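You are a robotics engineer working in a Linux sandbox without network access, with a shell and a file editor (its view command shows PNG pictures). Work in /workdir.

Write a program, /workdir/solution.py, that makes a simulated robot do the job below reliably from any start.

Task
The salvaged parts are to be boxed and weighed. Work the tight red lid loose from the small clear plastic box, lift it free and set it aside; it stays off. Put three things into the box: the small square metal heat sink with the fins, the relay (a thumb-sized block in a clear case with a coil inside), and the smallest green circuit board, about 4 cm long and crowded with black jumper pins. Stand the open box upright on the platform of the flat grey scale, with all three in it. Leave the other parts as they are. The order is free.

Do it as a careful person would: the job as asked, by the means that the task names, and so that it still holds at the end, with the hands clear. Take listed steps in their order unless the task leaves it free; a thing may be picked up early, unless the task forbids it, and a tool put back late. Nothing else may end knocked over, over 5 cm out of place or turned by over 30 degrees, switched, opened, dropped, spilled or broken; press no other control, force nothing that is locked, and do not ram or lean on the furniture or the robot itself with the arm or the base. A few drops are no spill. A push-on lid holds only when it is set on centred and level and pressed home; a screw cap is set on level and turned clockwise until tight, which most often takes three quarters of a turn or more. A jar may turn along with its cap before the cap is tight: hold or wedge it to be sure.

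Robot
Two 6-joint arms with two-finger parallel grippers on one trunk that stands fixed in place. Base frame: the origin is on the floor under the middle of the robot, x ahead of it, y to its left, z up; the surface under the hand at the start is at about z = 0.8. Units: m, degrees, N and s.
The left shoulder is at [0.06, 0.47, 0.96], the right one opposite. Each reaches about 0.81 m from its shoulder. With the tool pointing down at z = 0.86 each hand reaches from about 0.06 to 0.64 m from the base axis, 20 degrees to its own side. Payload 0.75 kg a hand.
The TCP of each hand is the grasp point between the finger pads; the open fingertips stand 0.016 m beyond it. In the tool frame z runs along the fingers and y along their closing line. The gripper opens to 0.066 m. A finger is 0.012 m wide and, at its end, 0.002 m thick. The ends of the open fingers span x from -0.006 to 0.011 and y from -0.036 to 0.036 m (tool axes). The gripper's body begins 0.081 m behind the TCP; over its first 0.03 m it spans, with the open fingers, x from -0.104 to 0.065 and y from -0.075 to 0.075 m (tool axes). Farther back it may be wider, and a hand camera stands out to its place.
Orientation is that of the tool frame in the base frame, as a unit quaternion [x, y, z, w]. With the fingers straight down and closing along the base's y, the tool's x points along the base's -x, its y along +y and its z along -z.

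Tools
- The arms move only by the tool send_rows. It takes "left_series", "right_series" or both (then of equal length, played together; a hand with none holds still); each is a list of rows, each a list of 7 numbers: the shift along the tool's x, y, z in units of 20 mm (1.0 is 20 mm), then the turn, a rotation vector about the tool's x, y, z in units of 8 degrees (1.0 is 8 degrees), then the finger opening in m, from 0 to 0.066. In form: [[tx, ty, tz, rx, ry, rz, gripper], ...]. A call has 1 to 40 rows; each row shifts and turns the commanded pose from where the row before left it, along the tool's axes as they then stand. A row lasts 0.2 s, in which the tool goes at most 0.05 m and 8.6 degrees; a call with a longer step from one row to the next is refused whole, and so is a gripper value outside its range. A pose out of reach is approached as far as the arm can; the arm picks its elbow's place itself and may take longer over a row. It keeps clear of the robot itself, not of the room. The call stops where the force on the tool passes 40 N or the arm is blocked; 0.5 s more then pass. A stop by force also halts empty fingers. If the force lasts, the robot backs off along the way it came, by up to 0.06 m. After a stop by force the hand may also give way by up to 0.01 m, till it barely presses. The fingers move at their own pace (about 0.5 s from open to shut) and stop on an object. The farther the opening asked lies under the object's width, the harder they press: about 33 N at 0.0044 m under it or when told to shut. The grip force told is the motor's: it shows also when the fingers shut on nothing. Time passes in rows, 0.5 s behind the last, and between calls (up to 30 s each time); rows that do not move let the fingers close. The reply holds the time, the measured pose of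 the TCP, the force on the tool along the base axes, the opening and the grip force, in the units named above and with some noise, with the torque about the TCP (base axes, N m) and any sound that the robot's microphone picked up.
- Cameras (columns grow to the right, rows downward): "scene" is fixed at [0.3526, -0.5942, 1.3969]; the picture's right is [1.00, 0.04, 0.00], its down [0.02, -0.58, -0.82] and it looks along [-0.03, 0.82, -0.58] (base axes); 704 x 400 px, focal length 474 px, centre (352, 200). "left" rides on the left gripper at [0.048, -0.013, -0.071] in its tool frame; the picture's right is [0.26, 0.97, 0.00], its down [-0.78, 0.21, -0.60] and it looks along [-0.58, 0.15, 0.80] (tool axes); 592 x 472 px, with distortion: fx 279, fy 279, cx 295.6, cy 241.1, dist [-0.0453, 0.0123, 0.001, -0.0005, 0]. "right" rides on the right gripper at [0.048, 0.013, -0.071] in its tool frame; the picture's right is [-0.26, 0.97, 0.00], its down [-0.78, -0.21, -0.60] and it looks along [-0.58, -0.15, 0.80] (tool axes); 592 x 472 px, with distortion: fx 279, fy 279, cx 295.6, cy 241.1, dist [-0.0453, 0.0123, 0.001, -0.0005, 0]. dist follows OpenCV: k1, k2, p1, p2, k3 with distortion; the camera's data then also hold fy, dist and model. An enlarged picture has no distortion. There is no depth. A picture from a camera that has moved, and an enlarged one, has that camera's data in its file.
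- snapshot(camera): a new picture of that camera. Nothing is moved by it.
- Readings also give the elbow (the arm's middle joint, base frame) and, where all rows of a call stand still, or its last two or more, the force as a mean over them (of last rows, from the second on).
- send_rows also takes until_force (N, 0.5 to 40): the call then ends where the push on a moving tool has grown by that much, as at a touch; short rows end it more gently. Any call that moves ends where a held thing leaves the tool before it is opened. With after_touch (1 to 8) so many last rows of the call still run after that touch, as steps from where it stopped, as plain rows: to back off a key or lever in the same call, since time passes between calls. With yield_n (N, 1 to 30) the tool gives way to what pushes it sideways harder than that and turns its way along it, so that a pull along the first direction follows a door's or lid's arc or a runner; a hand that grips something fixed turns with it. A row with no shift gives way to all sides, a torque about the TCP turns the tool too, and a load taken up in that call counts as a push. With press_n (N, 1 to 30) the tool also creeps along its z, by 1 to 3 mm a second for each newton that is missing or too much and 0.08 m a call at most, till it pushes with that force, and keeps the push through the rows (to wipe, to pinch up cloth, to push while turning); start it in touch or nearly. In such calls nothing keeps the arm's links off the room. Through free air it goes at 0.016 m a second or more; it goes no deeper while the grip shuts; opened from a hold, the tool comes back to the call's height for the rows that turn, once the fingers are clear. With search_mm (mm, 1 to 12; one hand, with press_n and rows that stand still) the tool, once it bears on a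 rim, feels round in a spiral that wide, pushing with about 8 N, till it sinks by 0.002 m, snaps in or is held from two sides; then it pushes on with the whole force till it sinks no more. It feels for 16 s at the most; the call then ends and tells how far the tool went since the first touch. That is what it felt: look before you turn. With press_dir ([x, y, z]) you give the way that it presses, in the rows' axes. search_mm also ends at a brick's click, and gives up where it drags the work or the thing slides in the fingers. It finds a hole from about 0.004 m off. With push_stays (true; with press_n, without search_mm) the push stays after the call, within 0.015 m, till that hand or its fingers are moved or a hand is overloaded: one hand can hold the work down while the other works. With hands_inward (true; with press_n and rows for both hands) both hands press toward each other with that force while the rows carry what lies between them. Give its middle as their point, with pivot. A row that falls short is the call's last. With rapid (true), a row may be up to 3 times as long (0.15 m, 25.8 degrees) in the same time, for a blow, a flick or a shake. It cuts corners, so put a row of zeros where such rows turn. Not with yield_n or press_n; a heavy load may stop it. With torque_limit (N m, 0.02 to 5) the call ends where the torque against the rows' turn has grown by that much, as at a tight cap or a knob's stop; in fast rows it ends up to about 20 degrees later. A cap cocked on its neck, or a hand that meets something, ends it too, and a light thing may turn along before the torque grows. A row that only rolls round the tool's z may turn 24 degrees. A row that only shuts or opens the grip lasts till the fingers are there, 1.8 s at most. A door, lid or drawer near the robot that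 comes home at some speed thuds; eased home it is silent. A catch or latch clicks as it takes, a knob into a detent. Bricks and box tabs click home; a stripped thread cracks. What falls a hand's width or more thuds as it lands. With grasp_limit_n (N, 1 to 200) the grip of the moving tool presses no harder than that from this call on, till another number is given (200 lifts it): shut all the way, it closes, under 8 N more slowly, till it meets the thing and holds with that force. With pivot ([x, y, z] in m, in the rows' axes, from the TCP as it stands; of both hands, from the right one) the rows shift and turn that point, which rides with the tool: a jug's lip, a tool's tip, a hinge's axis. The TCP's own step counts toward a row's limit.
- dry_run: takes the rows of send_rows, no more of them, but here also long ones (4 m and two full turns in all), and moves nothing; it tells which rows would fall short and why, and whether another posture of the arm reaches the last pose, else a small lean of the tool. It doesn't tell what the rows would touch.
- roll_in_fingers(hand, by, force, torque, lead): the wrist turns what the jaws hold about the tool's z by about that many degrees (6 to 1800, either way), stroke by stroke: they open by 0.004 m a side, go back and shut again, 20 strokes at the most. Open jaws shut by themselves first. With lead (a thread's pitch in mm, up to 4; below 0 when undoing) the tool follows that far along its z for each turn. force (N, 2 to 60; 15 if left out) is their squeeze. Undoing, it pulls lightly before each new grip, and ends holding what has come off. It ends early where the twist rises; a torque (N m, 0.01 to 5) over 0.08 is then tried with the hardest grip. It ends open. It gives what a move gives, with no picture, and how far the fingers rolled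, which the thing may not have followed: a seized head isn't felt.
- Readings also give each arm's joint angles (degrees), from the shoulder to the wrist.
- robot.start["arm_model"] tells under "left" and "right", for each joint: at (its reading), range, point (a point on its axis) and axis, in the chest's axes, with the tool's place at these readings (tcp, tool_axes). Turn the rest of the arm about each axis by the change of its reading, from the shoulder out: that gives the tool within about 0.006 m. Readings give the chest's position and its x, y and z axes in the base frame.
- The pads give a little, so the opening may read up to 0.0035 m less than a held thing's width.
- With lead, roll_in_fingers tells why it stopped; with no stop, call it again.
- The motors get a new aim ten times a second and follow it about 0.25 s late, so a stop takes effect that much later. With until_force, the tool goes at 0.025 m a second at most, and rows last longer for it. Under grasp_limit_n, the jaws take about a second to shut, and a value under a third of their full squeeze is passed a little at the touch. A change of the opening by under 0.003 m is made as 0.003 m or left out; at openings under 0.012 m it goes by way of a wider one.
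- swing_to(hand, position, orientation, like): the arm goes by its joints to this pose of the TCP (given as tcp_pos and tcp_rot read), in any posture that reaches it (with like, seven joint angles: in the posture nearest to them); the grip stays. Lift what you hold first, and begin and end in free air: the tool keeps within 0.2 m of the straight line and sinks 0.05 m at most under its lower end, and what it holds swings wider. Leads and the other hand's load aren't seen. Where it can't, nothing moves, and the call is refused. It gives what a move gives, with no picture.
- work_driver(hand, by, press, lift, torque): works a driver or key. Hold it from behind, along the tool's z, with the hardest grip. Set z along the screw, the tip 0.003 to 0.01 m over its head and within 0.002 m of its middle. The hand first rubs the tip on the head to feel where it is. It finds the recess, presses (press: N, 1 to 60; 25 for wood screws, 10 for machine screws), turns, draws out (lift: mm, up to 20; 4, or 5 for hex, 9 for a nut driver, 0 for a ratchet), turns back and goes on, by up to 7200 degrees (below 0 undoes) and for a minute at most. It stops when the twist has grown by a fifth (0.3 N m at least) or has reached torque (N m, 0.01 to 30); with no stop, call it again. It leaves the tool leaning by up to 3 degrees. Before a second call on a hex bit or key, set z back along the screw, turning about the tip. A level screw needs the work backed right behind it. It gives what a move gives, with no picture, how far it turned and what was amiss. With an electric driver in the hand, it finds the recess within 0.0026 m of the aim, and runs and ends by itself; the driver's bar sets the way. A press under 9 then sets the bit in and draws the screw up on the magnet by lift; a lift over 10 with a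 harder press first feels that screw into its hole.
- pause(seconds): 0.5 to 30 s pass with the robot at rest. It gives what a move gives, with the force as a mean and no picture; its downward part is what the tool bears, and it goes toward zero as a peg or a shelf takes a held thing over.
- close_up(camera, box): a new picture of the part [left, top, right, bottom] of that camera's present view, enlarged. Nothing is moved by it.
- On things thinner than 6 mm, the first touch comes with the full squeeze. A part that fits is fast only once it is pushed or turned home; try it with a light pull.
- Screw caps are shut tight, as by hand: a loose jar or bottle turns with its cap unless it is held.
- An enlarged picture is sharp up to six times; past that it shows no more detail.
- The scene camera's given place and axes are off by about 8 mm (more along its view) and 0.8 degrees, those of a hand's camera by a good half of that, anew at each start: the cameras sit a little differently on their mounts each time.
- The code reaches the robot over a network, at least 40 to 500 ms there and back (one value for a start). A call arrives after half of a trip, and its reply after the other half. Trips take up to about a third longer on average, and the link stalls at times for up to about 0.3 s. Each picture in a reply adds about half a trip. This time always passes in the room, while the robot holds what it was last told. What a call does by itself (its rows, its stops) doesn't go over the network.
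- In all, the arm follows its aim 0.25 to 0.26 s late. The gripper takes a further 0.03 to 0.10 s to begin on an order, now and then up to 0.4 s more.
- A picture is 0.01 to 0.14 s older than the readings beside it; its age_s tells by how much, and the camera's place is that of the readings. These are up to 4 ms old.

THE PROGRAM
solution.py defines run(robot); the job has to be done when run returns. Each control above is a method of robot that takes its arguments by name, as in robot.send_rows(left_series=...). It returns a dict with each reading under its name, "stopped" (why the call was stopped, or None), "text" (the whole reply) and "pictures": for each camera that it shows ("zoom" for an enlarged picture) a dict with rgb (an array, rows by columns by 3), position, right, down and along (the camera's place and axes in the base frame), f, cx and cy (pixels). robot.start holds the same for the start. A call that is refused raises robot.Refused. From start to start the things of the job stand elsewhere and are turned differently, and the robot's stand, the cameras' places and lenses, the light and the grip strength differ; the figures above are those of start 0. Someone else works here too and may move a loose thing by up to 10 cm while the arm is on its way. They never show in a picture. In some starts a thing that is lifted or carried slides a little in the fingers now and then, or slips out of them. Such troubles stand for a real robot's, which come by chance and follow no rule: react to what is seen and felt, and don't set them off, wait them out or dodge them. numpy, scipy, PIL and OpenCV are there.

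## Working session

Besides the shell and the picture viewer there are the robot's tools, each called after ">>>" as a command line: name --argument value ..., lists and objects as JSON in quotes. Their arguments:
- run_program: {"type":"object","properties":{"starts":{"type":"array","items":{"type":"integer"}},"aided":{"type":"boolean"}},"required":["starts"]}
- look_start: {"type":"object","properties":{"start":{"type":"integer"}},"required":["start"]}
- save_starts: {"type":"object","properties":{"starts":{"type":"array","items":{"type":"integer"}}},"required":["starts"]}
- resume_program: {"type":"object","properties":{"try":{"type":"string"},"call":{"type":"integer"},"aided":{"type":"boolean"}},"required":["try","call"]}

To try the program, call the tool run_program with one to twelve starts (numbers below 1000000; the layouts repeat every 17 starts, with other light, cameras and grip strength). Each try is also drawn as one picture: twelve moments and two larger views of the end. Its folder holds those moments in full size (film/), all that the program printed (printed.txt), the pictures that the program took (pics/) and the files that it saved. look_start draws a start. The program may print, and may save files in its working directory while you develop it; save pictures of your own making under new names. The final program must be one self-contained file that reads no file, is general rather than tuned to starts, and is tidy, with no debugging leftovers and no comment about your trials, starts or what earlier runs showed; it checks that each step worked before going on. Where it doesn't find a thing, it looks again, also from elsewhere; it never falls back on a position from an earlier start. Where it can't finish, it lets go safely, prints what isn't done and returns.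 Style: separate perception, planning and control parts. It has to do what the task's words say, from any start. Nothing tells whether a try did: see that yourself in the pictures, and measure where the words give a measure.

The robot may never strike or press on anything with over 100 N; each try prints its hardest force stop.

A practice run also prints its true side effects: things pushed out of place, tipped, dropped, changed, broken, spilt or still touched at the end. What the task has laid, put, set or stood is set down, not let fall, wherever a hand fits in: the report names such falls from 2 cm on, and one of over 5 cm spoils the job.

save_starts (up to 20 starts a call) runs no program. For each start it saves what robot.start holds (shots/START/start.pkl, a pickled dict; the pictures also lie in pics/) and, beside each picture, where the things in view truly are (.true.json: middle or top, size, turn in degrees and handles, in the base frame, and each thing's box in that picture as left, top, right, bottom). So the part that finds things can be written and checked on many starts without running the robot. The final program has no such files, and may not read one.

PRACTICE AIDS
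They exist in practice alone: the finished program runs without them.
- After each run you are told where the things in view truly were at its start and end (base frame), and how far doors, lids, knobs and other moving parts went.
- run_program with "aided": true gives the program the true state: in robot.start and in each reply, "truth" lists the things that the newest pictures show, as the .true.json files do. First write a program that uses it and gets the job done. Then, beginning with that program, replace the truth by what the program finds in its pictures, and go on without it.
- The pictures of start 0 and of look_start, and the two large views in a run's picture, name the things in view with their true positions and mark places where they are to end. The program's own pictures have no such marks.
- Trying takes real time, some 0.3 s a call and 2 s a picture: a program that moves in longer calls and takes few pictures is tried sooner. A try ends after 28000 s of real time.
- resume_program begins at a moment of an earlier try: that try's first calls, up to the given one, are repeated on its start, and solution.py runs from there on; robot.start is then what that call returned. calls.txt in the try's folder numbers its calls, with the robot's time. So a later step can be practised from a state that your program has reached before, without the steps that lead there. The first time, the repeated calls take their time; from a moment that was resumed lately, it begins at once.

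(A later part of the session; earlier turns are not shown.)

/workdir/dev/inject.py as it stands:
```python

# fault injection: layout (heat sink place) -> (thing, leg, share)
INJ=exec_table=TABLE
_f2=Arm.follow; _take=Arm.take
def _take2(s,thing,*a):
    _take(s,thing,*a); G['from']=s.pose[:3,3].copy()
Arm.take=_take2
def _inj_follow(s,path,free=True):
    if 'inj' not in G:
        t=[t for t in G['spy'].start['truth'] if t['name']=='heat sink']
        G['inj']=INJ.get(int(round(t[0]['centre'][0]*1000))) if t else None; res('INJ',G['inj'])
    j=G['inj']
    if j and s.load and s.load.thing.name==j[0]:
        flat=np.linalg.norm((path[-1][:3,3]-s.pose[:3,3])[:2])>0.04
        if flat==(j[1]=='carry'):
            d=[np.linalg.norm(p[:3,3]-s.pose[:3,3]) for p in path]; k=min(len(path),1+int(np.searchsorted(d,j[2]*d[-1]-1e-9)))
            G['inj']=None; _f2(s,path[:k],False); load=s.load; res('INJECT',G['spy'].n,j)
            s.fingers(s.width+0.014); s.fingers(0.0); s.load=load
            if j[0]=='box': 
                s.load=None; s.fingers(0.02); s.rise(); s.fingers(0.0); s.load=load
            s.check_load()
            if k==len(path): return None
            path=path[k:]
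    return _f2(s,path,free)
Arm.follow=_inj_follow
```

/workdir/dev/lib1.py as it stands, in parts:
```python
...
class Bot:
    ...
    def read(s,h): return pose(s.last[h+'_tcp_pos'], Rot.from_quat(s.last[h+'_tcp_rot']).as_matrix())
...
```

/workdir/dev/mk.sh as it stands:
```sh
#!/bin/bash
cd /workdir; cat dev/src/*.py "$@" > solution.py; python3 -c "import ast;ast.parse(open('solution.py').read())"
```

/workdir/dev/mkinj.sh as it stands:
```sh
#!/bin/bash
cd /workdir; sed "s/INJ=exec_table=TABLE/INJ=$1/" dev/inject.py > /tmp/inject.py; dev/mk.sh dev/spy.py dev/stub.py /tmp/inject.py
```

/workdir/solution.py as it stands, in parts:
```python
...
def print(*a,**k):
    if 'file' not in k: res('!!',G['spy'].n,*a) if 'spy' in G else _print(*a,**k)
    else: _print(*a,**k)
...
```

View /tmp/a.png

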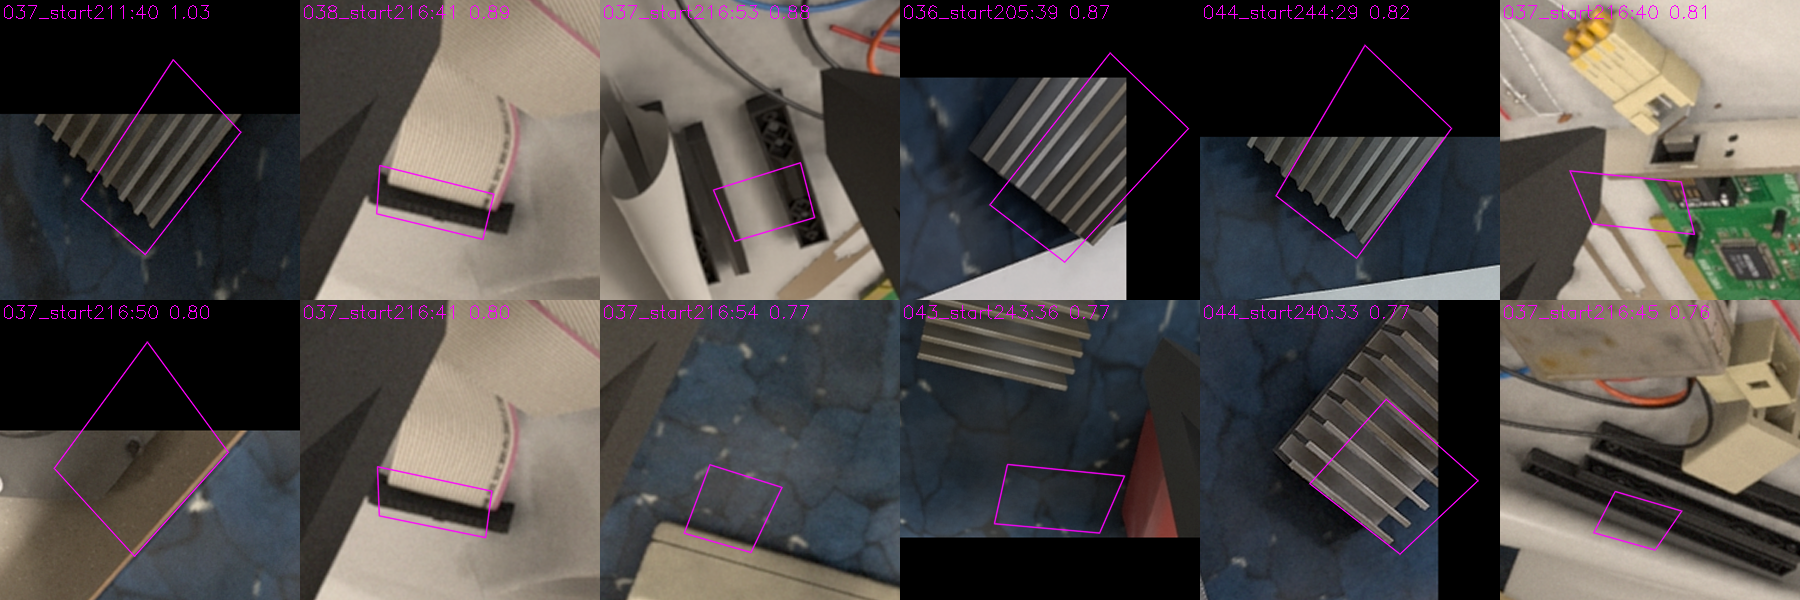

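```bash
cd /workdir && dev/mkinj.sh "type('T',(),{'get':lambda s,k:('relay','carry',0.15+(k%5)*0.08)})()" && grep -n "^INJ" solution.py
```

```text
1760:INJ=type('T',(),{'get':lambda s,k:('relay','carry',0.15+(k%5)*0.08)})()
```

>>> run_program --starts '[5107,256,257,258,259,260]' --aided true

```text
start 5107: the program ran to its end; ended at 405 s after 207 calls; force stops 0; side effects: none; picture: runs/047_start5107/film.png
truly, at the start (base frame, m): parts box middle [0.47, 0.08, 0.826], turned -90.0 degrees; heat sink middle [0.487, 0.32, 0.807], turned -131.0 degrees; jumper board middle [0.595, 0.212, 0.811], turned -119.0 degrees; clear relay middle [0.648, 0.092, 0.812], turned -83.0 degrees; parts scale pan top [0.448, -0.15, 0.818], turned -90.0 degrees; lid middle [0.47, 0.08, 0.851], turned -90.0 degrees; parts scale middle [0.43, -0.15, 0.809], turned -90.0 degrees; parts scale tare button middle [0.344, -0.205, 0.819], slid to -0.0 (shut 0.0, open 0.002); 20-pin memory chip marked 006 middle [0.604, 0.051, 0.805], turned -102.0 degrees; tin signal modulator middle [0.628, -0.043, 0.813], turned -98.0 degrees; 20-pin memory chip marked 005 middle [0.614, 0.05, 0.805], turned -112.0 degrees; red wire middle [0.631, -0.067, 0.803]; orange wire middle [0.639, -0.066, 0.805]; blue wire middle [0.64, -0.081, 0.804]; 16-pin memory chip middle [0.628, 0.046, 0.805], turned -98.0 degrees; edge connector adapter middle [0.6, 0.102, 0.804], turned -95.0 degrees
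truly, at the end (base frame, m): parts box middle [0.447, -0.15, 0.844], turned -93.0 degrees; heat sink middle [0.448, -0.141, 0.849], turned -82.0 degrees; jumper board middle [0.445, -0.125, 0.832], turned -91.0 degrees; clear relay middle [0.452, -0.172, 0.832], turned 85.0 degrees; parts scale pan top [0.448, -0.15, 0.818], turned -90.0 degrees; lid middle [0.358, 0.218, 0.818], turned -108.0 degrees; parts scale tare button middle [0.344, -0.205, 0.819], slid to -0.0 (shut 0.0, open 0.002); cell contact slider middle [0.6, -0.309, 0.839], slid to 0.0 (shut 0.0, open 0.007); cell tester load key middle [0.618, -0.359, 0.828], slid to -0.0 (shut 0.0, open 0.002); parts scale middle [0.43, -0.15, 0.809], turned -90.0 degrees; aa battery middle [0.61, -0.427, 0.807], turned 0.0 degrees; aa battery middle [0.61, -0.455, 0.807], turned 0.0 degrees; aa battery middle [0.61, -0.483, 0.807], turned 0.0 degrees; cell tester middle [0.63, -0.335, 0.821], turned -90.0 degrees; chip tester middle [0.645, 0.52, 0.828], turned -90.0 degrees; board with two cracked joints middle [0.63, -0.585, 0.805], turned -86.0 degrees
truly, parts that move: parts scale tare button slides from 0 (shut) to 2 (open) mm: -0 at the start, -0 to -0 on the way, -0 at the end; cell contact slider slides from 0 (shut) to 7 (open) mm: 0 at the start, 0 to 0 on the way, 0 at the end; chip tester power switch slides from 0 (shut) to 12 (open) mm: 0 at the start, 0 to 0 on the way, 0 at the end; chip tester test key slides from 0 (shut) to 2 (open) mm: -0 at the start, -0 to -0 on the way, -0 at the end; test socket lid turns from 0 (shut) to 105 (open) degrees: -0 at the start, -0 to -0 on the way, -0 at the end; cell tester load key slides from 0 (shut) to 2 (open) mm: -0 at the start, -0 to -0 on the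 way, -0 at the end

start 256: the program ran to its end; ended at 434 s after 204 calls; force stops 1, the hardest at 40 N; side effects: none; picture: runs/047_start256/film.png
truly, at the start (base frame, m): parts box middle [0.42, 0.03, 0.826], turned -90.0 degrees; heat sink middle [0.489, 0.22, 0.807], turned 37.0 degrees; jumper board middle [0.573, 0.151, 0.811], turned -113.0 degrees; clear relay middle [0.598, 0.042, 0.812], turned -83.0 degrees; parts scale pan top [0.398, -0.2, 0.818], turned -90.0 degrees; lid middle [0.42, 0.03, 0.851], turned -90.0 degrees; parts scale middle [0.38, -0.2, 0.809], turned -90.0 degrees; parts scale tare button middle [0.294, -0.255, 0.819], slid to -0.0 (shut 0.0, open 0.002); tin signal modulator middle [0.578, -0.093, 0.813], turned -98.0 degrees; 20-pin memory chip marked 006 middle [0.554, 0.0, 0.805], turned -102.0 degrees; edge connector adapter middle [0.55, 0.051, 0.804], turned -95.0 degrees; 20-pin memory chip marked 005 middle [0.564, -0.001, 0.805], turned -112.0 degrees; red wire middle [0.581, -0.117, 0.803]; orange wire middle [0.589, -0.116, 0.805]; blue wire middle [0.59, -0.131, 0.804]; 16-pin memory chip middle [0.578, -0.004, 0.805], turned -98.0 degrees
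truly, at the end (base frame, m): parts box middle [0.396, -0.2, 0.844], turned -90.0 degrees; heat sink middle [0.395, -0.205, 0.84], turned 92.0 degrees; jumper board middle [0.395, -0.174, 0.832], turned -88.0 degrees; clear relay middle [0.397, -0.236, 0.842], turned 3.0 degrees; parts scale pan top [0.398, -0.2, 0.818], turned -90.0 degrees; parts scale tare button middle [0.294, -0.255, 0.819], slid to -0.0 (shut 0.0, open 0.002); cell contact slider middle [0.55, -0.359, 0.839], slid to 0.0 (shut 0.0, open 0.007); chip tester power switch middle [0.567, 0.444, 0.845], slid to 0.0 (shut 0.0, open 0.012); cell tester load key middle [0.568, -0.409, 0.828], slid to -0.0 (shut 0.0, open 0.002); parts scale middle [0.38, -0.2, 0.809], turned -90.0 degrees; aa battery middle [0.56, -0.477, 0.807], turned 0.0 degrees; aa battery middle [0.56, -0.505, 0.807], turned 0.0 degrees; cell tester middle [0.58, -0.385, 0.821], turned -90.0 degrees; aa battery middle [0.56, -0.533, 0.807], turned 0.0 degrees; chip tester middle [0.595, 0.47, 0.828], turned -90.0 degrees; lid middle [0.309, 0.145, 0.818], turned -121.0 degrees
truly, parts that move: parts scale tare button slides from 0 (shut) to 2 (open) mm: -0 at the start, -0 to -0 on the way, -0 at the end; chip tester power switch slides from 0 (shut) to 12 (open) mm: 0 at the start, 0 to 0 on the way, 0 at the end; cell contact slider slides from 0 (shut) to 7 (open) mm: 0 at the start, 0 to 0 on the way, 0 at the end; cell tester load key slides from 0 (shut) to 2 (open) mm: -0 at the start, -0 to -0 on the way, -0 at the end; chip tester test key slides from 0 (shut) to 2 (open) mm: -0 at the start, -0 to -0 on the way, -0 at the end; test socket lid turns from 0 (shut) to 105 (open) degrees: -0 at the start, -0 to -0 on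 the way, -0 at the end

start 257: the program ran to its end; ended at 404 s after 175 calls; force stops 0; side effects: none; picture: runs/047_start257/film.png
truly, at the start (base frame, m): parts box middle [0.42, 0.08, 0.826], turned -90.0 degrees; heat sink middle [0.431, 0.198, 0.807], turned 117.0 degrees; jumper board middle [0.553, 0.2, 0.811], turned -88.0 degrees; clear relay middle [0.598, 0.092, 0.812], turned -83.0 degrees; parts scale pan top [0.398, -0.15, 0.818], turned -90.0 degrees; lid middle [0.42, 0.08, 0.851], turned -90.0 degrees; parts scale middle [0.38, -0.15, 0.809], turned -90.0 degrees; parts scale tare button middle [0.294, -0.205, 0.819], slid to -0.0 (shut 0.0, open 0.002); tin signal modulator middle [0.578, -0.043, 0.813], turned -98.0 degrees; 20-pin memory chip marked 006 middle [0.554, 0.05, 0.805], turned -102.0 degrees; red wire middle [0.581, -0.067, 0.803]; orange wire middle [0.589, -0.066, 0.805]; 20-pin memory chip marked 005 middle [0.564, 0.049, 0.805], turned -112.0 degrees; blue wire middle [0.59, -0.081, 0.804]; black wire middle [0.601, -0.072, 0.807]; 16-pin memory chip middle [0.578, 0.046, 0.805], turned -98.0 degrees
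truly, at the end (base frame, m): parts box middle [0.396, -0.151, 0.844], turned -90.0 degrees; heat sink middle [0.397, -0.155, 0.839], turned 179.0 degrees; jumper board middle [0.393, -0.125, 0.832], turned 0.0 degrees; clear relay middle [0.396, -0.187, 0.842], turned 177.0 degrees; parts scale pan top [0.398, -0.15, 0.818], turned -90.0 degrees; lid middle [0.313, 0.203, 0.818], turned -122.0 degrees; parts scale tare button middle [0.294, -0.205, 0.819], slid to -0.0 (shut 0.0, open 0.002); cell contact slider middle [0.55, -0.309, 0.839], slid to 0.0 (shut 0.0, open 0.007); cell tester load key middle [0.568, -0.359, 0.828], slid to -0.0 (shut 0.0, open 0.002); aa battery middle [0.56, -0.427, 0.807], turned 0.0 degrees; aa battery middle [0.56, -0.455, 0.807], turned 0.0 degrees; aa battery middle [0.56, -0.483, 0.807], turned 0.0 degrees; cell tester middle [0.58, -0.335, 0.821], turned -90.0 degrees; parts scale middle [0.38, -0.15, 0.809], turned -90.0 degrees; board with two cracked joints middle [0.58, -0.585, 0.805], turned -86.0 degrees; solder reel middle [0.545, -0.685, 0.812], turned -82.0 degrees
truly, parts that move: parts scale tare button slides from 0 (shut) to 2 (open) mm: -0 at the start, -0 to -0 on the way, -0 at the end; cell contact slider slides from 0 (shut) to 7 (open) mm: 0 at the start, 0 to 0 on the way, 0 at the end; cell tester load key slides from 0 (shut) to 2 (open) mm: -0 at the start, -0 to -0 on the way, -0 at the end; chip tester power switch slides from 0 (shut) to 12 (open) mm: 0 at the start, 0 to 0 on the way, 0 at the end; test socket lid turns from 0 (shut) to 105 (open) degrees: -0 at the start, -0 to -0 on the way, -0 at the end; chip tester test key slides from 0 (shut) to 2 (open) mm: -0 at the start, -0 to -0 on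 the way, -0 at the end

start 258: the program ran to its end; ended at 368 s after 172 calls; force stops 0; side effects: none; picture: runs/047_start258/film.png
truly, at the start (base frame, m): parts box middle [0.42, 0.08, 0.826], turned -90.0 degrees; heat sink middle [0.351, 0.24, 0.807], turned 150.0 degrees; jumper board middle [0.546, 0.208, 0.811], turned 58.0 degrees; clear relay middle [0.598, 0.092, 0.812], turned -83.0 degrees; parts scale pan top [0.398, -0.15, 0.818], turned -90.0 degrees; lid middle [0.42, 0.08, 0.851], turned -90.0 degrees; parts scale tare button middle [0.294, -0.205, 0.819], slid to -0.0 (shut 0.0, open 0.002); parts scale middle [0.38, -0.15, 0.809], turned -90.0 degrees; edge connector adapter middle [0.55, 0.102, 0.804], turned -95.0 degrees; 20-pin memory chip marked 006 middle [0.554, 0.051, 0.805], turned -102.0 degrees; printer port bracket middle [0.627, 0.178, 0.813], turned -82.0 degrees; 20-pin memory chip marked 005 middle [0.564, 0.05, 0.805], turned -112.0 degrees; tin signal modulator middle [0.578, -0.043, 0.813], turned -98.0 degrees; 16-pin memory chip middle [0.578, 0.046, 0.805], turned -98.0 degrees; red wire middle [0.581, -0.067, 0.803]; orange wire middle [0.589, -0.066, 0.805]
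truly, at the end (base frame, m): parts box middle [0.399, -0.152, 0.844], turned -91.0 degrees; heat sink middle [0.399, -0.149, 0.852], turned -177.0 degrees; jumper board middle [0.398, -0.133, 0.832], turned -1.0 degrees; clear relay middle [0.403, -0.179, 0.835], turned -91.0 degrees; parts scale pan top [0.398, -0.15, 0.818], turned -90.0 degrees; lid middle [0.42, 0.346, 0.818], turned -91.0 degrees; cell contact slider middle [0.55, -0.309, 0.839], slid to 0.0 (shut 0.0, open 0.007); cell tester load key middle [0.568, -0.359, 0.828], slid to -0.0 (shut 0.0, open 0.002); aa battery middle [0.56, -0.427, 0.807], turned 0.0 degrees; aa battery middle [0.56, -0.455, 0.807], turned 0.0 degrees; aa battery middle [0.56, -0.483, 0.807], turned 0.0 degrees; cell tester middle [0.58, -0.335, 0.821], turned -90.0 degrees; parts scale middle [0.38, -0.15, 0.809], turned -90.0 degrees; chip tester middle [0.595, 0.52, 0.828], turned -90.0 degrees; test socket lid middle [0.613, 0.556, 0.853], turned to -0.0 degrees (shut 0.0, open 105.0); board with two cracked joints middle [0.58, -0.585, 0.805], turned -86.0 degrees
truly, parts that move: parts scale tare button slides from 0 (shut) to 2 (open) mm: -0 at the start, -0 to -0 on the way, -0 at the end; test socket lid turns from 0 (shut) to 105 (open) degrees: -0 at the start, -0 to -0 on the way, -0 at the end; cell contact slider slides from 0 (shut) to 7 (open) mm: 0 at the start, 0 to 0 on the way, 0 at the end; chip tester power switch slides from 0 (shut) to 12 (open) mm: 0 at the start, 0 to 0 on the way, 0 at the end; chip tester test key slides from 0 (shut) to 2 (open) mm: -0 at the start, -0 to -0 on the way, -0 at the end; cell tester load key slides from 0 (shut) to 2 (open) mm: -0 at the start, -0 to -0 on the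 way, -0 at the end

start 259: the program ran to its end; ended at 453 s after 190 calls; force stops 0; side effects: none; picture: runs/047_start259/film.png
truly, at the start (base frame, m): parts box middle [0.42, 0.08, 0.826], turned -90.0 degrees; heat sink middle [0.374, 0.247, 0.807], turned -154.0 degrees; jumper board middle [0.571, 0.187, 0.811], turned -93.0 degrees; clear relay middle [0.598, 0.092, 0.812], turned -83.0 degrees; parts scale pan top [0.398, -0.15, 0.818], turned -90.0 degrees; lid middle [0.42, 0.08, 0.851], turned -90.0 degrees; parts scale tare button middle [0.294, -0.205, 0.819], slid to -0.0 (shut 0.0, open 0.002); parts scale middle [0.38, -0.15, 0.809], turned -90.0 degrees; edge connector adapter middle [0.55, 0.102, 0.804], turned -95.0 degrees; 20-pin memory chip marked 006 middle [0.554, 0.051, 0.805], turned -102.0 degrees; printer port bracket middle [0.627, 0.178, 0.813], turned -82.0 degrees; 20-pin memory chip marked 005 middle [0.564, 0.05, 0.805], turned -112.0 degrees; 16-pin memory chip middle [0.578, 0.046, 0.805], turned -98.0 degrees; ribbon cable middle [0.669, 0.164, 0.818], its own corners [[0.633, 0.199, 0.807], [0.64, 0.166, 0.806], [0.742, 0.112, 0.804], [0.754, 0.144, 0.805]], 73% lying open; nylon plug middle [0.618, 0.045, 0.808], turned -66.0 degrees; slot cover middle [0.597, 0.022, 0.805], turned -59.0 degrees
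truly, at the end (base frame, m): parts box middle [0.396, -0.149, 0.844], turned -98.0 degrees; heat sink middle [0.398, -0.146, 0.849], turned -92.0 degrees; jumper board middle [0.396, -0.13, 0.832], turned -9.0 degrees; clear relay middle [0.395, -0.175, 0.832], turned -98.0 degrees; parts scale pan top [0.398, -0.15, 0.818], turned -90.0 degrees; lid middle [0.307, 0.331, 0.818], turned -124.0 degrees; chip tester power switch middle [0.567, 0.494, 0.845], slid to 0.0 (shut 0.0, open 0.012); parts scale tare button middle [0.294, -0.205, 0.819], slid to -0.0 (shut 0.0, open 0.002); cell tester load key middle [0.568, -0.359, 0.828], slid to -0.0 (shut 0.0, open 0.002); aa battery middle [0.56, -0.427, 0.807], turned 0.0 degrees; aa battery middle [0.56, -0.455, 0.807], turned 0.0 degrees; aa battery middle [0.56, -0.483, 0.807], turned 0.0 degrees; chip tester test key middle [0.568, 0.562, 0.84], slid to -0.0 (shut 0.0, open 0.002); cell tester middle [0.58, -0.335, 0.821], turned -90.0 degrees; chip tester middle [0.595, 0.52, 0.828], turned -90.0 degrees; parts scale middle [0.38, -0.15, 0.809], turned -90.0 degrees
truly, parts that move: parts scale tare button slides from 0 (shut) to 2 (open) mm: -0 at the start, -0 to -0 on the way, -0 at the end; chip tester power switch slides from 0 (shut) to 12 (open) mm: 0 at the start, 0 to 0 on the way, 0 at the end; chip tester test key slides from 0 (shut) to 2 (open) mm: -0 at the start, -0 to -0 on the way, -0 at the end; test socket lid turns from 0 (shut) to 105 (open) degrees: -0 at the start, -0 to -0 on the way, -0 at the end; cell contact slider slides from 0 (shut) to 7 (open) mm: 0 at the start, 0 to 0 on the way, 0 at the end; cell tester load key slides from 0 (shut) to 2 (open) mm: -0 at the start, -0 to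 -0 on the way, -0 at the end

start 260: the program ran to its end; ended at 382 s after 174 calls; force stops 0; side effects: none; picture: runs/047_start260/film.png
truly, at the start (base frame, m): parts box middle [0.47, 0.08, 0.826], turned -90.0 degrees; heat sink middle [0.403, 0.288, 0.807], turned -16.0 degrees; jumper board middle [0.583, 0.205, 0.811], turned -70.0 degrees; clear relay middle [0.648, 0.092, 0.812], turned -83.0 degrees; parts scale pan top [0.448, -0.15, 0.818], turned -90.0 degrees; lid middle [0.47, 0.08, 0.851], turned -90.0 degrees; parts scale tare button middle [0.344, -0.205, 0.819], slid to -0.0 (shut 0.0, open 0.002); parts scale middle [0.43, -0.15, 0.809], turned -90.0 degrees; chip tester power switch middle [0.617, 0.494, 0.845], slid to 0.0 (shut 0.0, open 0.012); edge connector adapter middle [0.6, 0.101, 0.804], turned -95.0 degrees; printer port bracket middle [0.677, 0.178, 0.813], turned -82.0 degrees; 20-pin memory chip marked 006 middle [0.604, 0.05, 0.805], turned -102.0 degrees; 20-pin memory chip marked 005 middle [0.614, 0.049, 0.805], turned -112.0 degrees; chip tester middle [0.645, 0.52, 0.828], turned -90.0 degrees; 16-pin memory chip middle [0.628, 0.046, 0.805], turned -98.0 degrees; ribbon cable middle [0.719, 0.164, 0.818], its own corners [[0.684, 0.199, 0.807], [0.69, 0.166, 0.806], [0.792, 0.112, 0.804], [0.804, 0.144, 0.805]], 73% lying open
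truly, at the end (base frame, m): parts box middle [0.446, -0.149, 0.844], turned -89.0 degrees; heat sink middle [0.45, -0.149, 0.849], turned 6.0 degrees; jumper board middle [0.443, -0.13, 0.832], turned 0.0 degrees; clear relay middle [0.443, -0.172, 0.832], turned -91.0 degrees; parts scale pan top [0.448, -0.15, 0.818], turned -90.0 degrees; lid middle [0.481, 0.39, 0.818], turned -92.0 degrees; parts scale tare button middle [0.344, -0.205, 0.819], slid to -0.0 (shut 0.0, open 0.002); cell contact slider middle [0.6, -0.309, 0.839], slid to 0.0 (shut 0.0, open 0.007); parts scale middle [0.43, -0.15, 0.809], turned -90.0 degrees; cell tester load key middle [0.618, -0.359, 0.828], slid to -0.0 (shut 0.0, open 0.002); aa battery middle [0.61, -0.427, 0.807], turned 0.0 degrees; aa battery middle [0.61, -0.455, 0.807], turned 0.0 degrees; aa battery middle [0.61, -0.483, 0.807], turned 0.0 degrees; cell tester middle [0.63, -0.335, 0.821], turned -90.0 degrees; board with two cracked joints middle [0.63, -0.585, 0.805], turned -86.0 degrees
truly, parts that move: parts scale tare button slides from 0 (shut) to 2 (open) mm: -0 at the start, -0 to -0 on the way, -0 at the end; chip tester power switch slides from 0 (shut) to 12 (open) mm: 0 at the start, 0 to 0 on the way, 0 at the end; cell contact slider slides from 0 (shut) to 7 (open) mm: 0 at the start, 0 to 0 on the way, 0 at the end; cell tester load key slides from 0 (shut) to 2 (open) mm: -0 at the start, -0 to -0 on the way, -0 at the end; chip tester test key slides from 0 (shut) to 2 (open) mm: -0 at the start, -0 to -0 on the way, -0 at the end; test socket lid turns from 0 (shut) to 105 (open) degrees: -0 at the start, -0 to -0 on the way, -0 at the end
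```

```bash
cd /workdir && python3 dev/sum.py 'runs/047*'; for r in runs/047*; do echo "== $r"; grep -E "INJECT|relay (SEEN|not|DOUBT|STAYS)|rl\[|!!" $r/log.txt | sed -E 's/^([0-9]+ t[0-9]+).*(w[0-9.]+\/[0-9]+).*(rl\[[^]]*\]).*/\1 \2 \3/' | cut -c1-110 | tail -n +3 | tr '\n' '|' | cut -c1-1500; echo; done
```

```text
047_start256 relayE1.04 scaleE1.07  fall rl 68 | 92 relay slipped out of the fingers. | touch rl@make_room[482, 21, 820, -70, 91] | touch rl@make_room[482, 21, 883, -70, 91] | stop@127
047_start257 relayT0.84  fall rl 65 | 92 relay slipped out of the fingers.
047_start258 relayE1.02 {'weigh': 4} fall rl 70 | 90 relay slipped out of the fingers.
047_start259  {'make_room:relay': 4} fall rl 75 | 91 relay slipped out of the fingers. | touch rl@make_room[482, 68, 811, -73, 0] | touch rl@make_room[483, 68, 890, -73, 1]
047_start260 boxT0.83 scaleE1.01  v25 relay DOUBT 0.40 best 0.47 d[-4.3 -0.9] | 83 relay seems to have been moved. | fall rl 76 | 98 relay slipped out of the fingers.
047_start5107 heat E1.07  err v0 lid 4.8,17.4 | err v1 lid -1.1,17.9 | fall rl 74 | 95 relay slipped out of the fingers. | v36 box DOUBT 0.65 best 0.85 d[0.1 0.6] | 128 box seems to have been moved. | fall jb 13 | 161 heat sink slipped out of the fingers.
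== runs/047_start256
   v25 relay STAYS 1.41 best 1.41 d[-3.2  0.3]|89 t208 w25.1/33 rl[598 45 888 y-82 t0]|90 t210 w25.1/33 rl[511 25 888 y-88 t17]|INJECT 90 ('relay', 'carry', 0.47)|91 t211 w39.3/0 rl[482 21 820 y-70 t90]|!! 92 Setback: the relay slipped out of the fingers.|   v27 relay not 0.52/0.80 [389.6  65.1 827.8] y-159 t0 h21 d[-90.6  40.6]|   v27 relay not 0.83/1.00 [479.7  25.8 802. ] y19 t0 h33 d[-0.5  1.3]|   v28 relay SEEN 1.04/1.00 [478.1  27.9 802. ] y21 t0 h33 d[-2.1  3.4]|   v31 relay SEEN 1.25/1.00 [480.7  25.6 802. ] y19 t0 h33 d[0.5 1.1]|   v32 relay STAYS 1.06 best 1.06 d[0.5 1.1]|125 t294 w19.8/33 rl[482 21 820 y-70 t91]|126 t296 w19.8/32 rl[482 21 883 y-70 t91]|127 t298 w19.8/33 rl[475 19 881 y-67 t91]|128 t301 w19.8/33 rl[378 -17 892 y2 t89]|130 t305 w19.8/33 rl[376 -15 824 y2 t91]|131 t306 w27.1/0 rl[376 -15 824 y2 t90]|   v35 relay SEEN 1.36/0.80 [375.5 -12.3 803. ] y90 t0 h33 d[ 1.3 -0.8]|153 t346 w37.6/33 rl[376 -21 824 y2 t90]|154 t347 w44.6/0 rl[377 -26 824 y4 t90]|177 t386 w45.9/0 rl[377 -28 825 y2 t97]|178 t388 w45.9/0 rl[377 -26 824 y2 t90]|194 t415 w4.0/32 rl[377 -25 825 y3 t91]|195 t417 w4.0/33 rl[376 -27 865 y3 t90]|196 t418 w4.0/33 rl[375 -26 869 y3 t90]|197 t422 w4.0/32 rl[395 -236 870 y3 t91]|198 t424 w4.0/34 rl[397 -236 843 y3 t91]|199 t426 w19.8/0 rl[397 -236 842 y3 t90]|!! 204 Done.|

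== runs/047_start257
   v25 relay STAYS 1.64 best 1.64 d[-4.   0.4]|88 t212 w25.2/33 rl[598 91 813 y-83 t0]|89 t214 w25.2/33 rl[598 89 890 y-83 t1]|90 t216 w25.2/33 rl[533 76 885 y-87 t10]|INJECT 90 ('relay', 'carry', 0.22999999999999998)|91 t217 w39.2/0 rl[496 97 820 y147 t90]|!! 92 Setback: the relay slipped out of the fingers.|   v26 relay not 0.60/1.00 [499.3  97.1 802. ] y57 t0 h33 d[0.4 0.6]|   v27 relay SEEN 1.13/1.00 [499.6  98.  802. ] y57 t0 h33 d[0.7 1.5]|   v28 relay STAYS 0.84 best 0.84 d[0.7 1.5]|107 t258 w19.8/32 rl[496 97 821 y147 t91]|108 t260 w19.8/33 rl[496 98 877 y147 t91]|109 t262 w19.8/33 rl[497 98 888 y147 t90]|110 t264 w19.8/33 rl[421 52 890 y178 t91]|112 t268 w19.8/33 rl[420 52 824 y178 t91]|113 t270 w26.6/0 rl[420 52 824 y178 t90]|   v31 relay SEEN 1.23/0.80 [423.9  51.  803. ] y89 t0 h33 d[ 1.  -0.5]|129 t305 w25.9/32 rl[421 53 826 y178 t91]|130 t307 w33.1/0 rl[424 46 824 y167 t90]|146 t337 w39.2/33 rl[424 45 824 y169 t89]|147 t339 w46.4/0 rl[425 43 825 y170 t88]|148 t341 w46.4/0 rl[425 44 824 y170 t90]|166 t383 w4.0/33 rl[422 46 824 y177 t90]|167 t386 w3.6/33 rl[420 45 871 y176 t90]|168 t390 w3.6/33 rl[395 -185 870 y177 t90]|169 t392 w3.6/33 rl[396 -186 843 y177 t90]|170 t394 w19.4/0 rl[396 -187 842 y177 t90]|!! 175 Done.|

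== runs/047_start258
   v25 relay STAYS 1.59 best 1.59 d[-5.3  1. ]|86 t200 w25.5/26 rl[598 94 812 y-83 t0]|87 t202 w25.5/26 rl[599 93 894 y-83 t1]|88 t204 w25.5/26 rl[549 84 885 y-86 t7]|INJECT 88 ('relay', 'carry', 0.22999999999999998)|89 t205 w39.3/0 rl[514 47 815 y0 t92]|!! 90 Setback: the relay slipped out of the fingers.|   v26 relay SEEN 1.02/1.00 [510.2  54.  804. ] y-130 t0 h26 d[-3.9  4.2]|   v27 relay SEEN 1.30/0.85 [510.1  53.9 803.2] y-131 t0 h26 d[-4.   4.1]|   v28 relay STAYS 1.31 best 1.31 d[-4.   4.1]|103 t235 w20.1/26 rl[514 47 815 y-2 t92]|104 t237 w20.1/26 rl[514 46 886 y-4 t92]|105 t240 w20.1/26 rl[424 57 873 y133 t92]|106  snapshot left   rl[424 57 872 y133 t92] |107 t243 w20.1/26 rl[424 56 818 y122 t92]|108 t245 w27.0/0 rl[424 57 817 y35 t90]|109 t247 w27.0/0 rl[424 57 817 y144 t90]|   v31 relay SEEN 1.46/0.80 [420.9  58.4 803.5] y-92 t0 h26 d[-3.3 -1.3]|125 t278 w26.1/26 rl[424 57 817 y-142 t90]|126 t280 w33.0/0 rl[427 56 817 y-144 t90]|127 t282 w33.0/0 rl[427 56 817 y153 t90]|142 t306 w39.3/26 rl[428 54 817 y-67 t90]|143 t308 w46.5/0 rl[428 54 817 y-72 t90]|144 t309 w46.5/0 rl[428 55 817 y-130 t90]|163 t349 w5.1/26 rl[425 55 817 y175 t90]|164 t351 w4.8/26 rl[422 54 858 y-175 t90]|165 t355 w4.8/27 rl[399 -179 860 y-180 t90]|166 t358 w4.8/26 rl[403 -179 835 y63 t90]|167 t359 w19.8/0 rl[403 -179 835 y-91 t90]|!! 172 Done.|

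== runs/047_start259
   v25 relay STAYS 1.62 best 1.62 d[-3.9  1.1]|88 t217 w25.2/33 rl[599 90 892 y-83 t0]|89 t219 w25.2/33 rl[490 69 885 y-91 t15]|INJECT 89 ('relay', 'carry', 0.47)|90 t221 w39.2/0 rl[483 67 810 y-73 t0]|!! 91 Setback: the relay slipped out of the fingers.|   v27 relay not 0.47/0.80 [420.9 112.7 823. ] y175 t0 h21 d[-54.7  44.2]|   v27 relay SEEN 1.34/1.00 [471.7  68.6 802. ] y-72 t0 h21 d[-3.8  0. ]|   v28 relay SEEN 1.36/1.00 [471.7  69.1 802. ] y-72 t0 h21 d[-3.9  0.5]|   v31 relay SEEN 1.67/1.00 [470.8  68.  802.3] y-72 t0 h21 d[-4.7 -0.5]|   v32 relay STAYS 1.60 best 1.60 d[-4.7 -0.5]|121 t307 w25.2/33 rl[482 68 811 y-73 t0]|122 t309 w25.2/33 rl[483 68 890 y-73 t1]|123 t311 w25.2/33 rl[366 52 877 y-100 t5]|125 t315 w25.2/33 rl[365 50 816 y-100 t4]|126 t316 w32.2/0 rl[366 49 816 y-101 t3]|127 t318 w32.2/0 rl[365 48 814 y-99 t0]|   v35 relay SEEN 1.70/0.80 [356.   49.2 803. ] y-100 t0 h21 d[-1.5 -0.3]|144 t355 w33.0/0 rl[367 50 814 y-99 t0]|180 t431 w3.2/33 rl[364 51 814 y-98 t0]|181 t434 w3.1/33 rl[364 52 860 y-97 t1]|182 t435 w3.1/33 rl[364 52 864 y-97 t1]|183 t439 w3.1/33 rl[392 -175 866 y-97 t1]|184 t442 w3.1/33 rl[395 -175 835 y-98 t1]|185 t443 w20.2/0 rl[395 -175 832 y-98 t0]|!! 190 Done.|

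== runs/047_start260
   v25 relay DOUBT 0.40 best 0.47 d[-4.3 -0.9]|!! 83 Setback: the relay seems to have been moved.|   v26 relay SEEN 1.60/1.00 [647.9  88.6 802. ] y-83 t0 h21 d[-3.8 -1.1]|95 t222 w25.2/33 rl[649 90 891 y-84 t0]|96 t224 w25.2/33 rl[577 77 888 y-86 t16]|INJECT 96 ('relay', 'carry', 0.39)|97 t227 w39.3/0 rl[576 95 812 y-99 t0]|!! 98 Setback: the relay slipped out of the fingers.|   v27 relay SEEN 1.29/1.00 [575.8  92.6 802.9] y-99 t0 h21 d[-4.  -0.1]|   v28 relay STAYS 1.53 best 1.53 d[-4.  -0.1]|108 t253 w25.2/33 rl[576 95 812 y-98 t0]|109 t255 w25.2/33 rl[577 96 878 y-98 t2]|110 t256 w25.2/33 rl[473 54 884 y-91 t18]|112 t260 w25.2/33 rl[467 57 818 y-91 t19]|113 t262 w32.1/0 rl[466 57 814 y-93 t0]|   v31 relay SEEN 1.33/0.80 [466.3  54.9 804.2] y-93 t0 h21 d[-3.5  0.2]|130 t296 w33.0/0 rl[467 58 814 y-93 t0]|164 t361 w3.8/33 rl[465 59 815 y-93 t0]|165 t363 w3.6/33 rl[466 56 857 y-93 t2]|166 t364 w3.6/33 rl[464 59 861 y-92 t2]|167 t368 w3.6/33 rl[440 -171 862 y-91 t2]|168 t370 w3.6/33 rl[443 -172 833 y-91 t1]|169 t372 w19.5/0 rl[443 -172 832 y-91 t0]|!! 174 Done.|

== runs/047_start5107
   v27 relay STAYS 1.25 best 1.25 d[-4.2 -2.7]|91 t192 w25.8/22 rl[648 92 813 y-95 t0]|92 t194 w25.8/22 rl[648 92 887 y-95 t0]|93 t196 w25.8/22 rl[583 78 887 y-94 t13]|INJECT 93 ('relay', 'carry', 0.31)|94 t198 w39.7/0 rl[582 85 813 y-8 t176]|!! 95 Setback: the relay slipped out of the fingers.|   v28 relay not 0.90/1.00 [589.5  79.4 804.1] y167 t0 h21 d[-0.2  0.9]|   v29 relay SEEN 1.19/1.00 [590.2  80.5 803. ] y170 t0 h21 d[0.5 2. ]|   v30 relay STAYS 1.39 best 1.39 d[0.5 2. ]|107 t231 w25.5/22 rl[580 83 812 y1 t179]|108 t233 w25.5/22 rl[579 85 882 y1 t179]|109 t238 w25.5/22 rl[475 54 882 y88 t149]|111 t241 w25.5/22 rl[473 56 821 y88 t148]|112 t242 w32.2/0 rl[475 56 815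 y88 t179]|113 t244 w32.5/0 rl[475 57 814 y87 t180]|   v33 relay SEEN 1.44/0.80 [479.3  50.4 803. ] y-94 t0 h21 d[-3.4 -0.2]|!! 128 Setback: the box seems to have been moved.|147 t300 w37.7/22 rl[476 56 814 y87 t179]|148 t302 w43.8/0 rl[477 54 814 y89 t179]|149 t304 w44.7/0 rl[477 54 814 y89 t180]|!! 161 Setback: the heat sink slipped out of the fingers.|176 t346 w46.1/0 rl[477 55 814 y89 t180]|177 t347 w46.1/0 rl[476 56 814 y89 t180]|196 t384 w20.0/0 rl[479 56 814 y88 t180]|197 t386 w3.8/22 rl[474 55 815 y84 t179]|198 t388 w3.8/22 rl[474 53 857 y84 t177]|199 t389 w3.8/22 rl[472 55 860 y84 t178]|200 t393 w3.8/22 rl[451 -171 863 y85 t178]|201 t395 w3.8/22 rl[452 -172 833 y85 t178]|202 t397 w19.7/0 rl[452 -172 832 y85 t180]|!! 207 Done.|
```

```bash
cd /workdir && dev/mk.sh && cp solution.py dev/final_v2.py && md5sum solution.py && wc -l solution.py && awk 'length>120{print FILENAME": "FNR": "length}' solution.py; grep -nE "open\(|pickle|truth|spy|debug|TODO|start [0-9]" solution.py; python3 - <<'EOF'
import ast,re
s=open('/workdir/solution.py').read(); t=ast.parse(s)
names=set()
for n in ast.walk(t):
    if isinstance(n,(ast.FunctionDef,ast.ClassDef)): names.add(n.name)
    if isinstance(n,ast.Name) and isinstance(n.ctx,ast.Store): names.add(n.id)
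    if isinstance(n,ast.Attribute) and isinstance(n.ctx,ast.Store): names.add(n.attr)
print([n for n in names if len(re.findall(r'\b'+n+r'\b',s))<2])
EOF
```

```text
d33034f9c963b05bd087836b08dff13c  solution.py
1652 solution.py
[]
```

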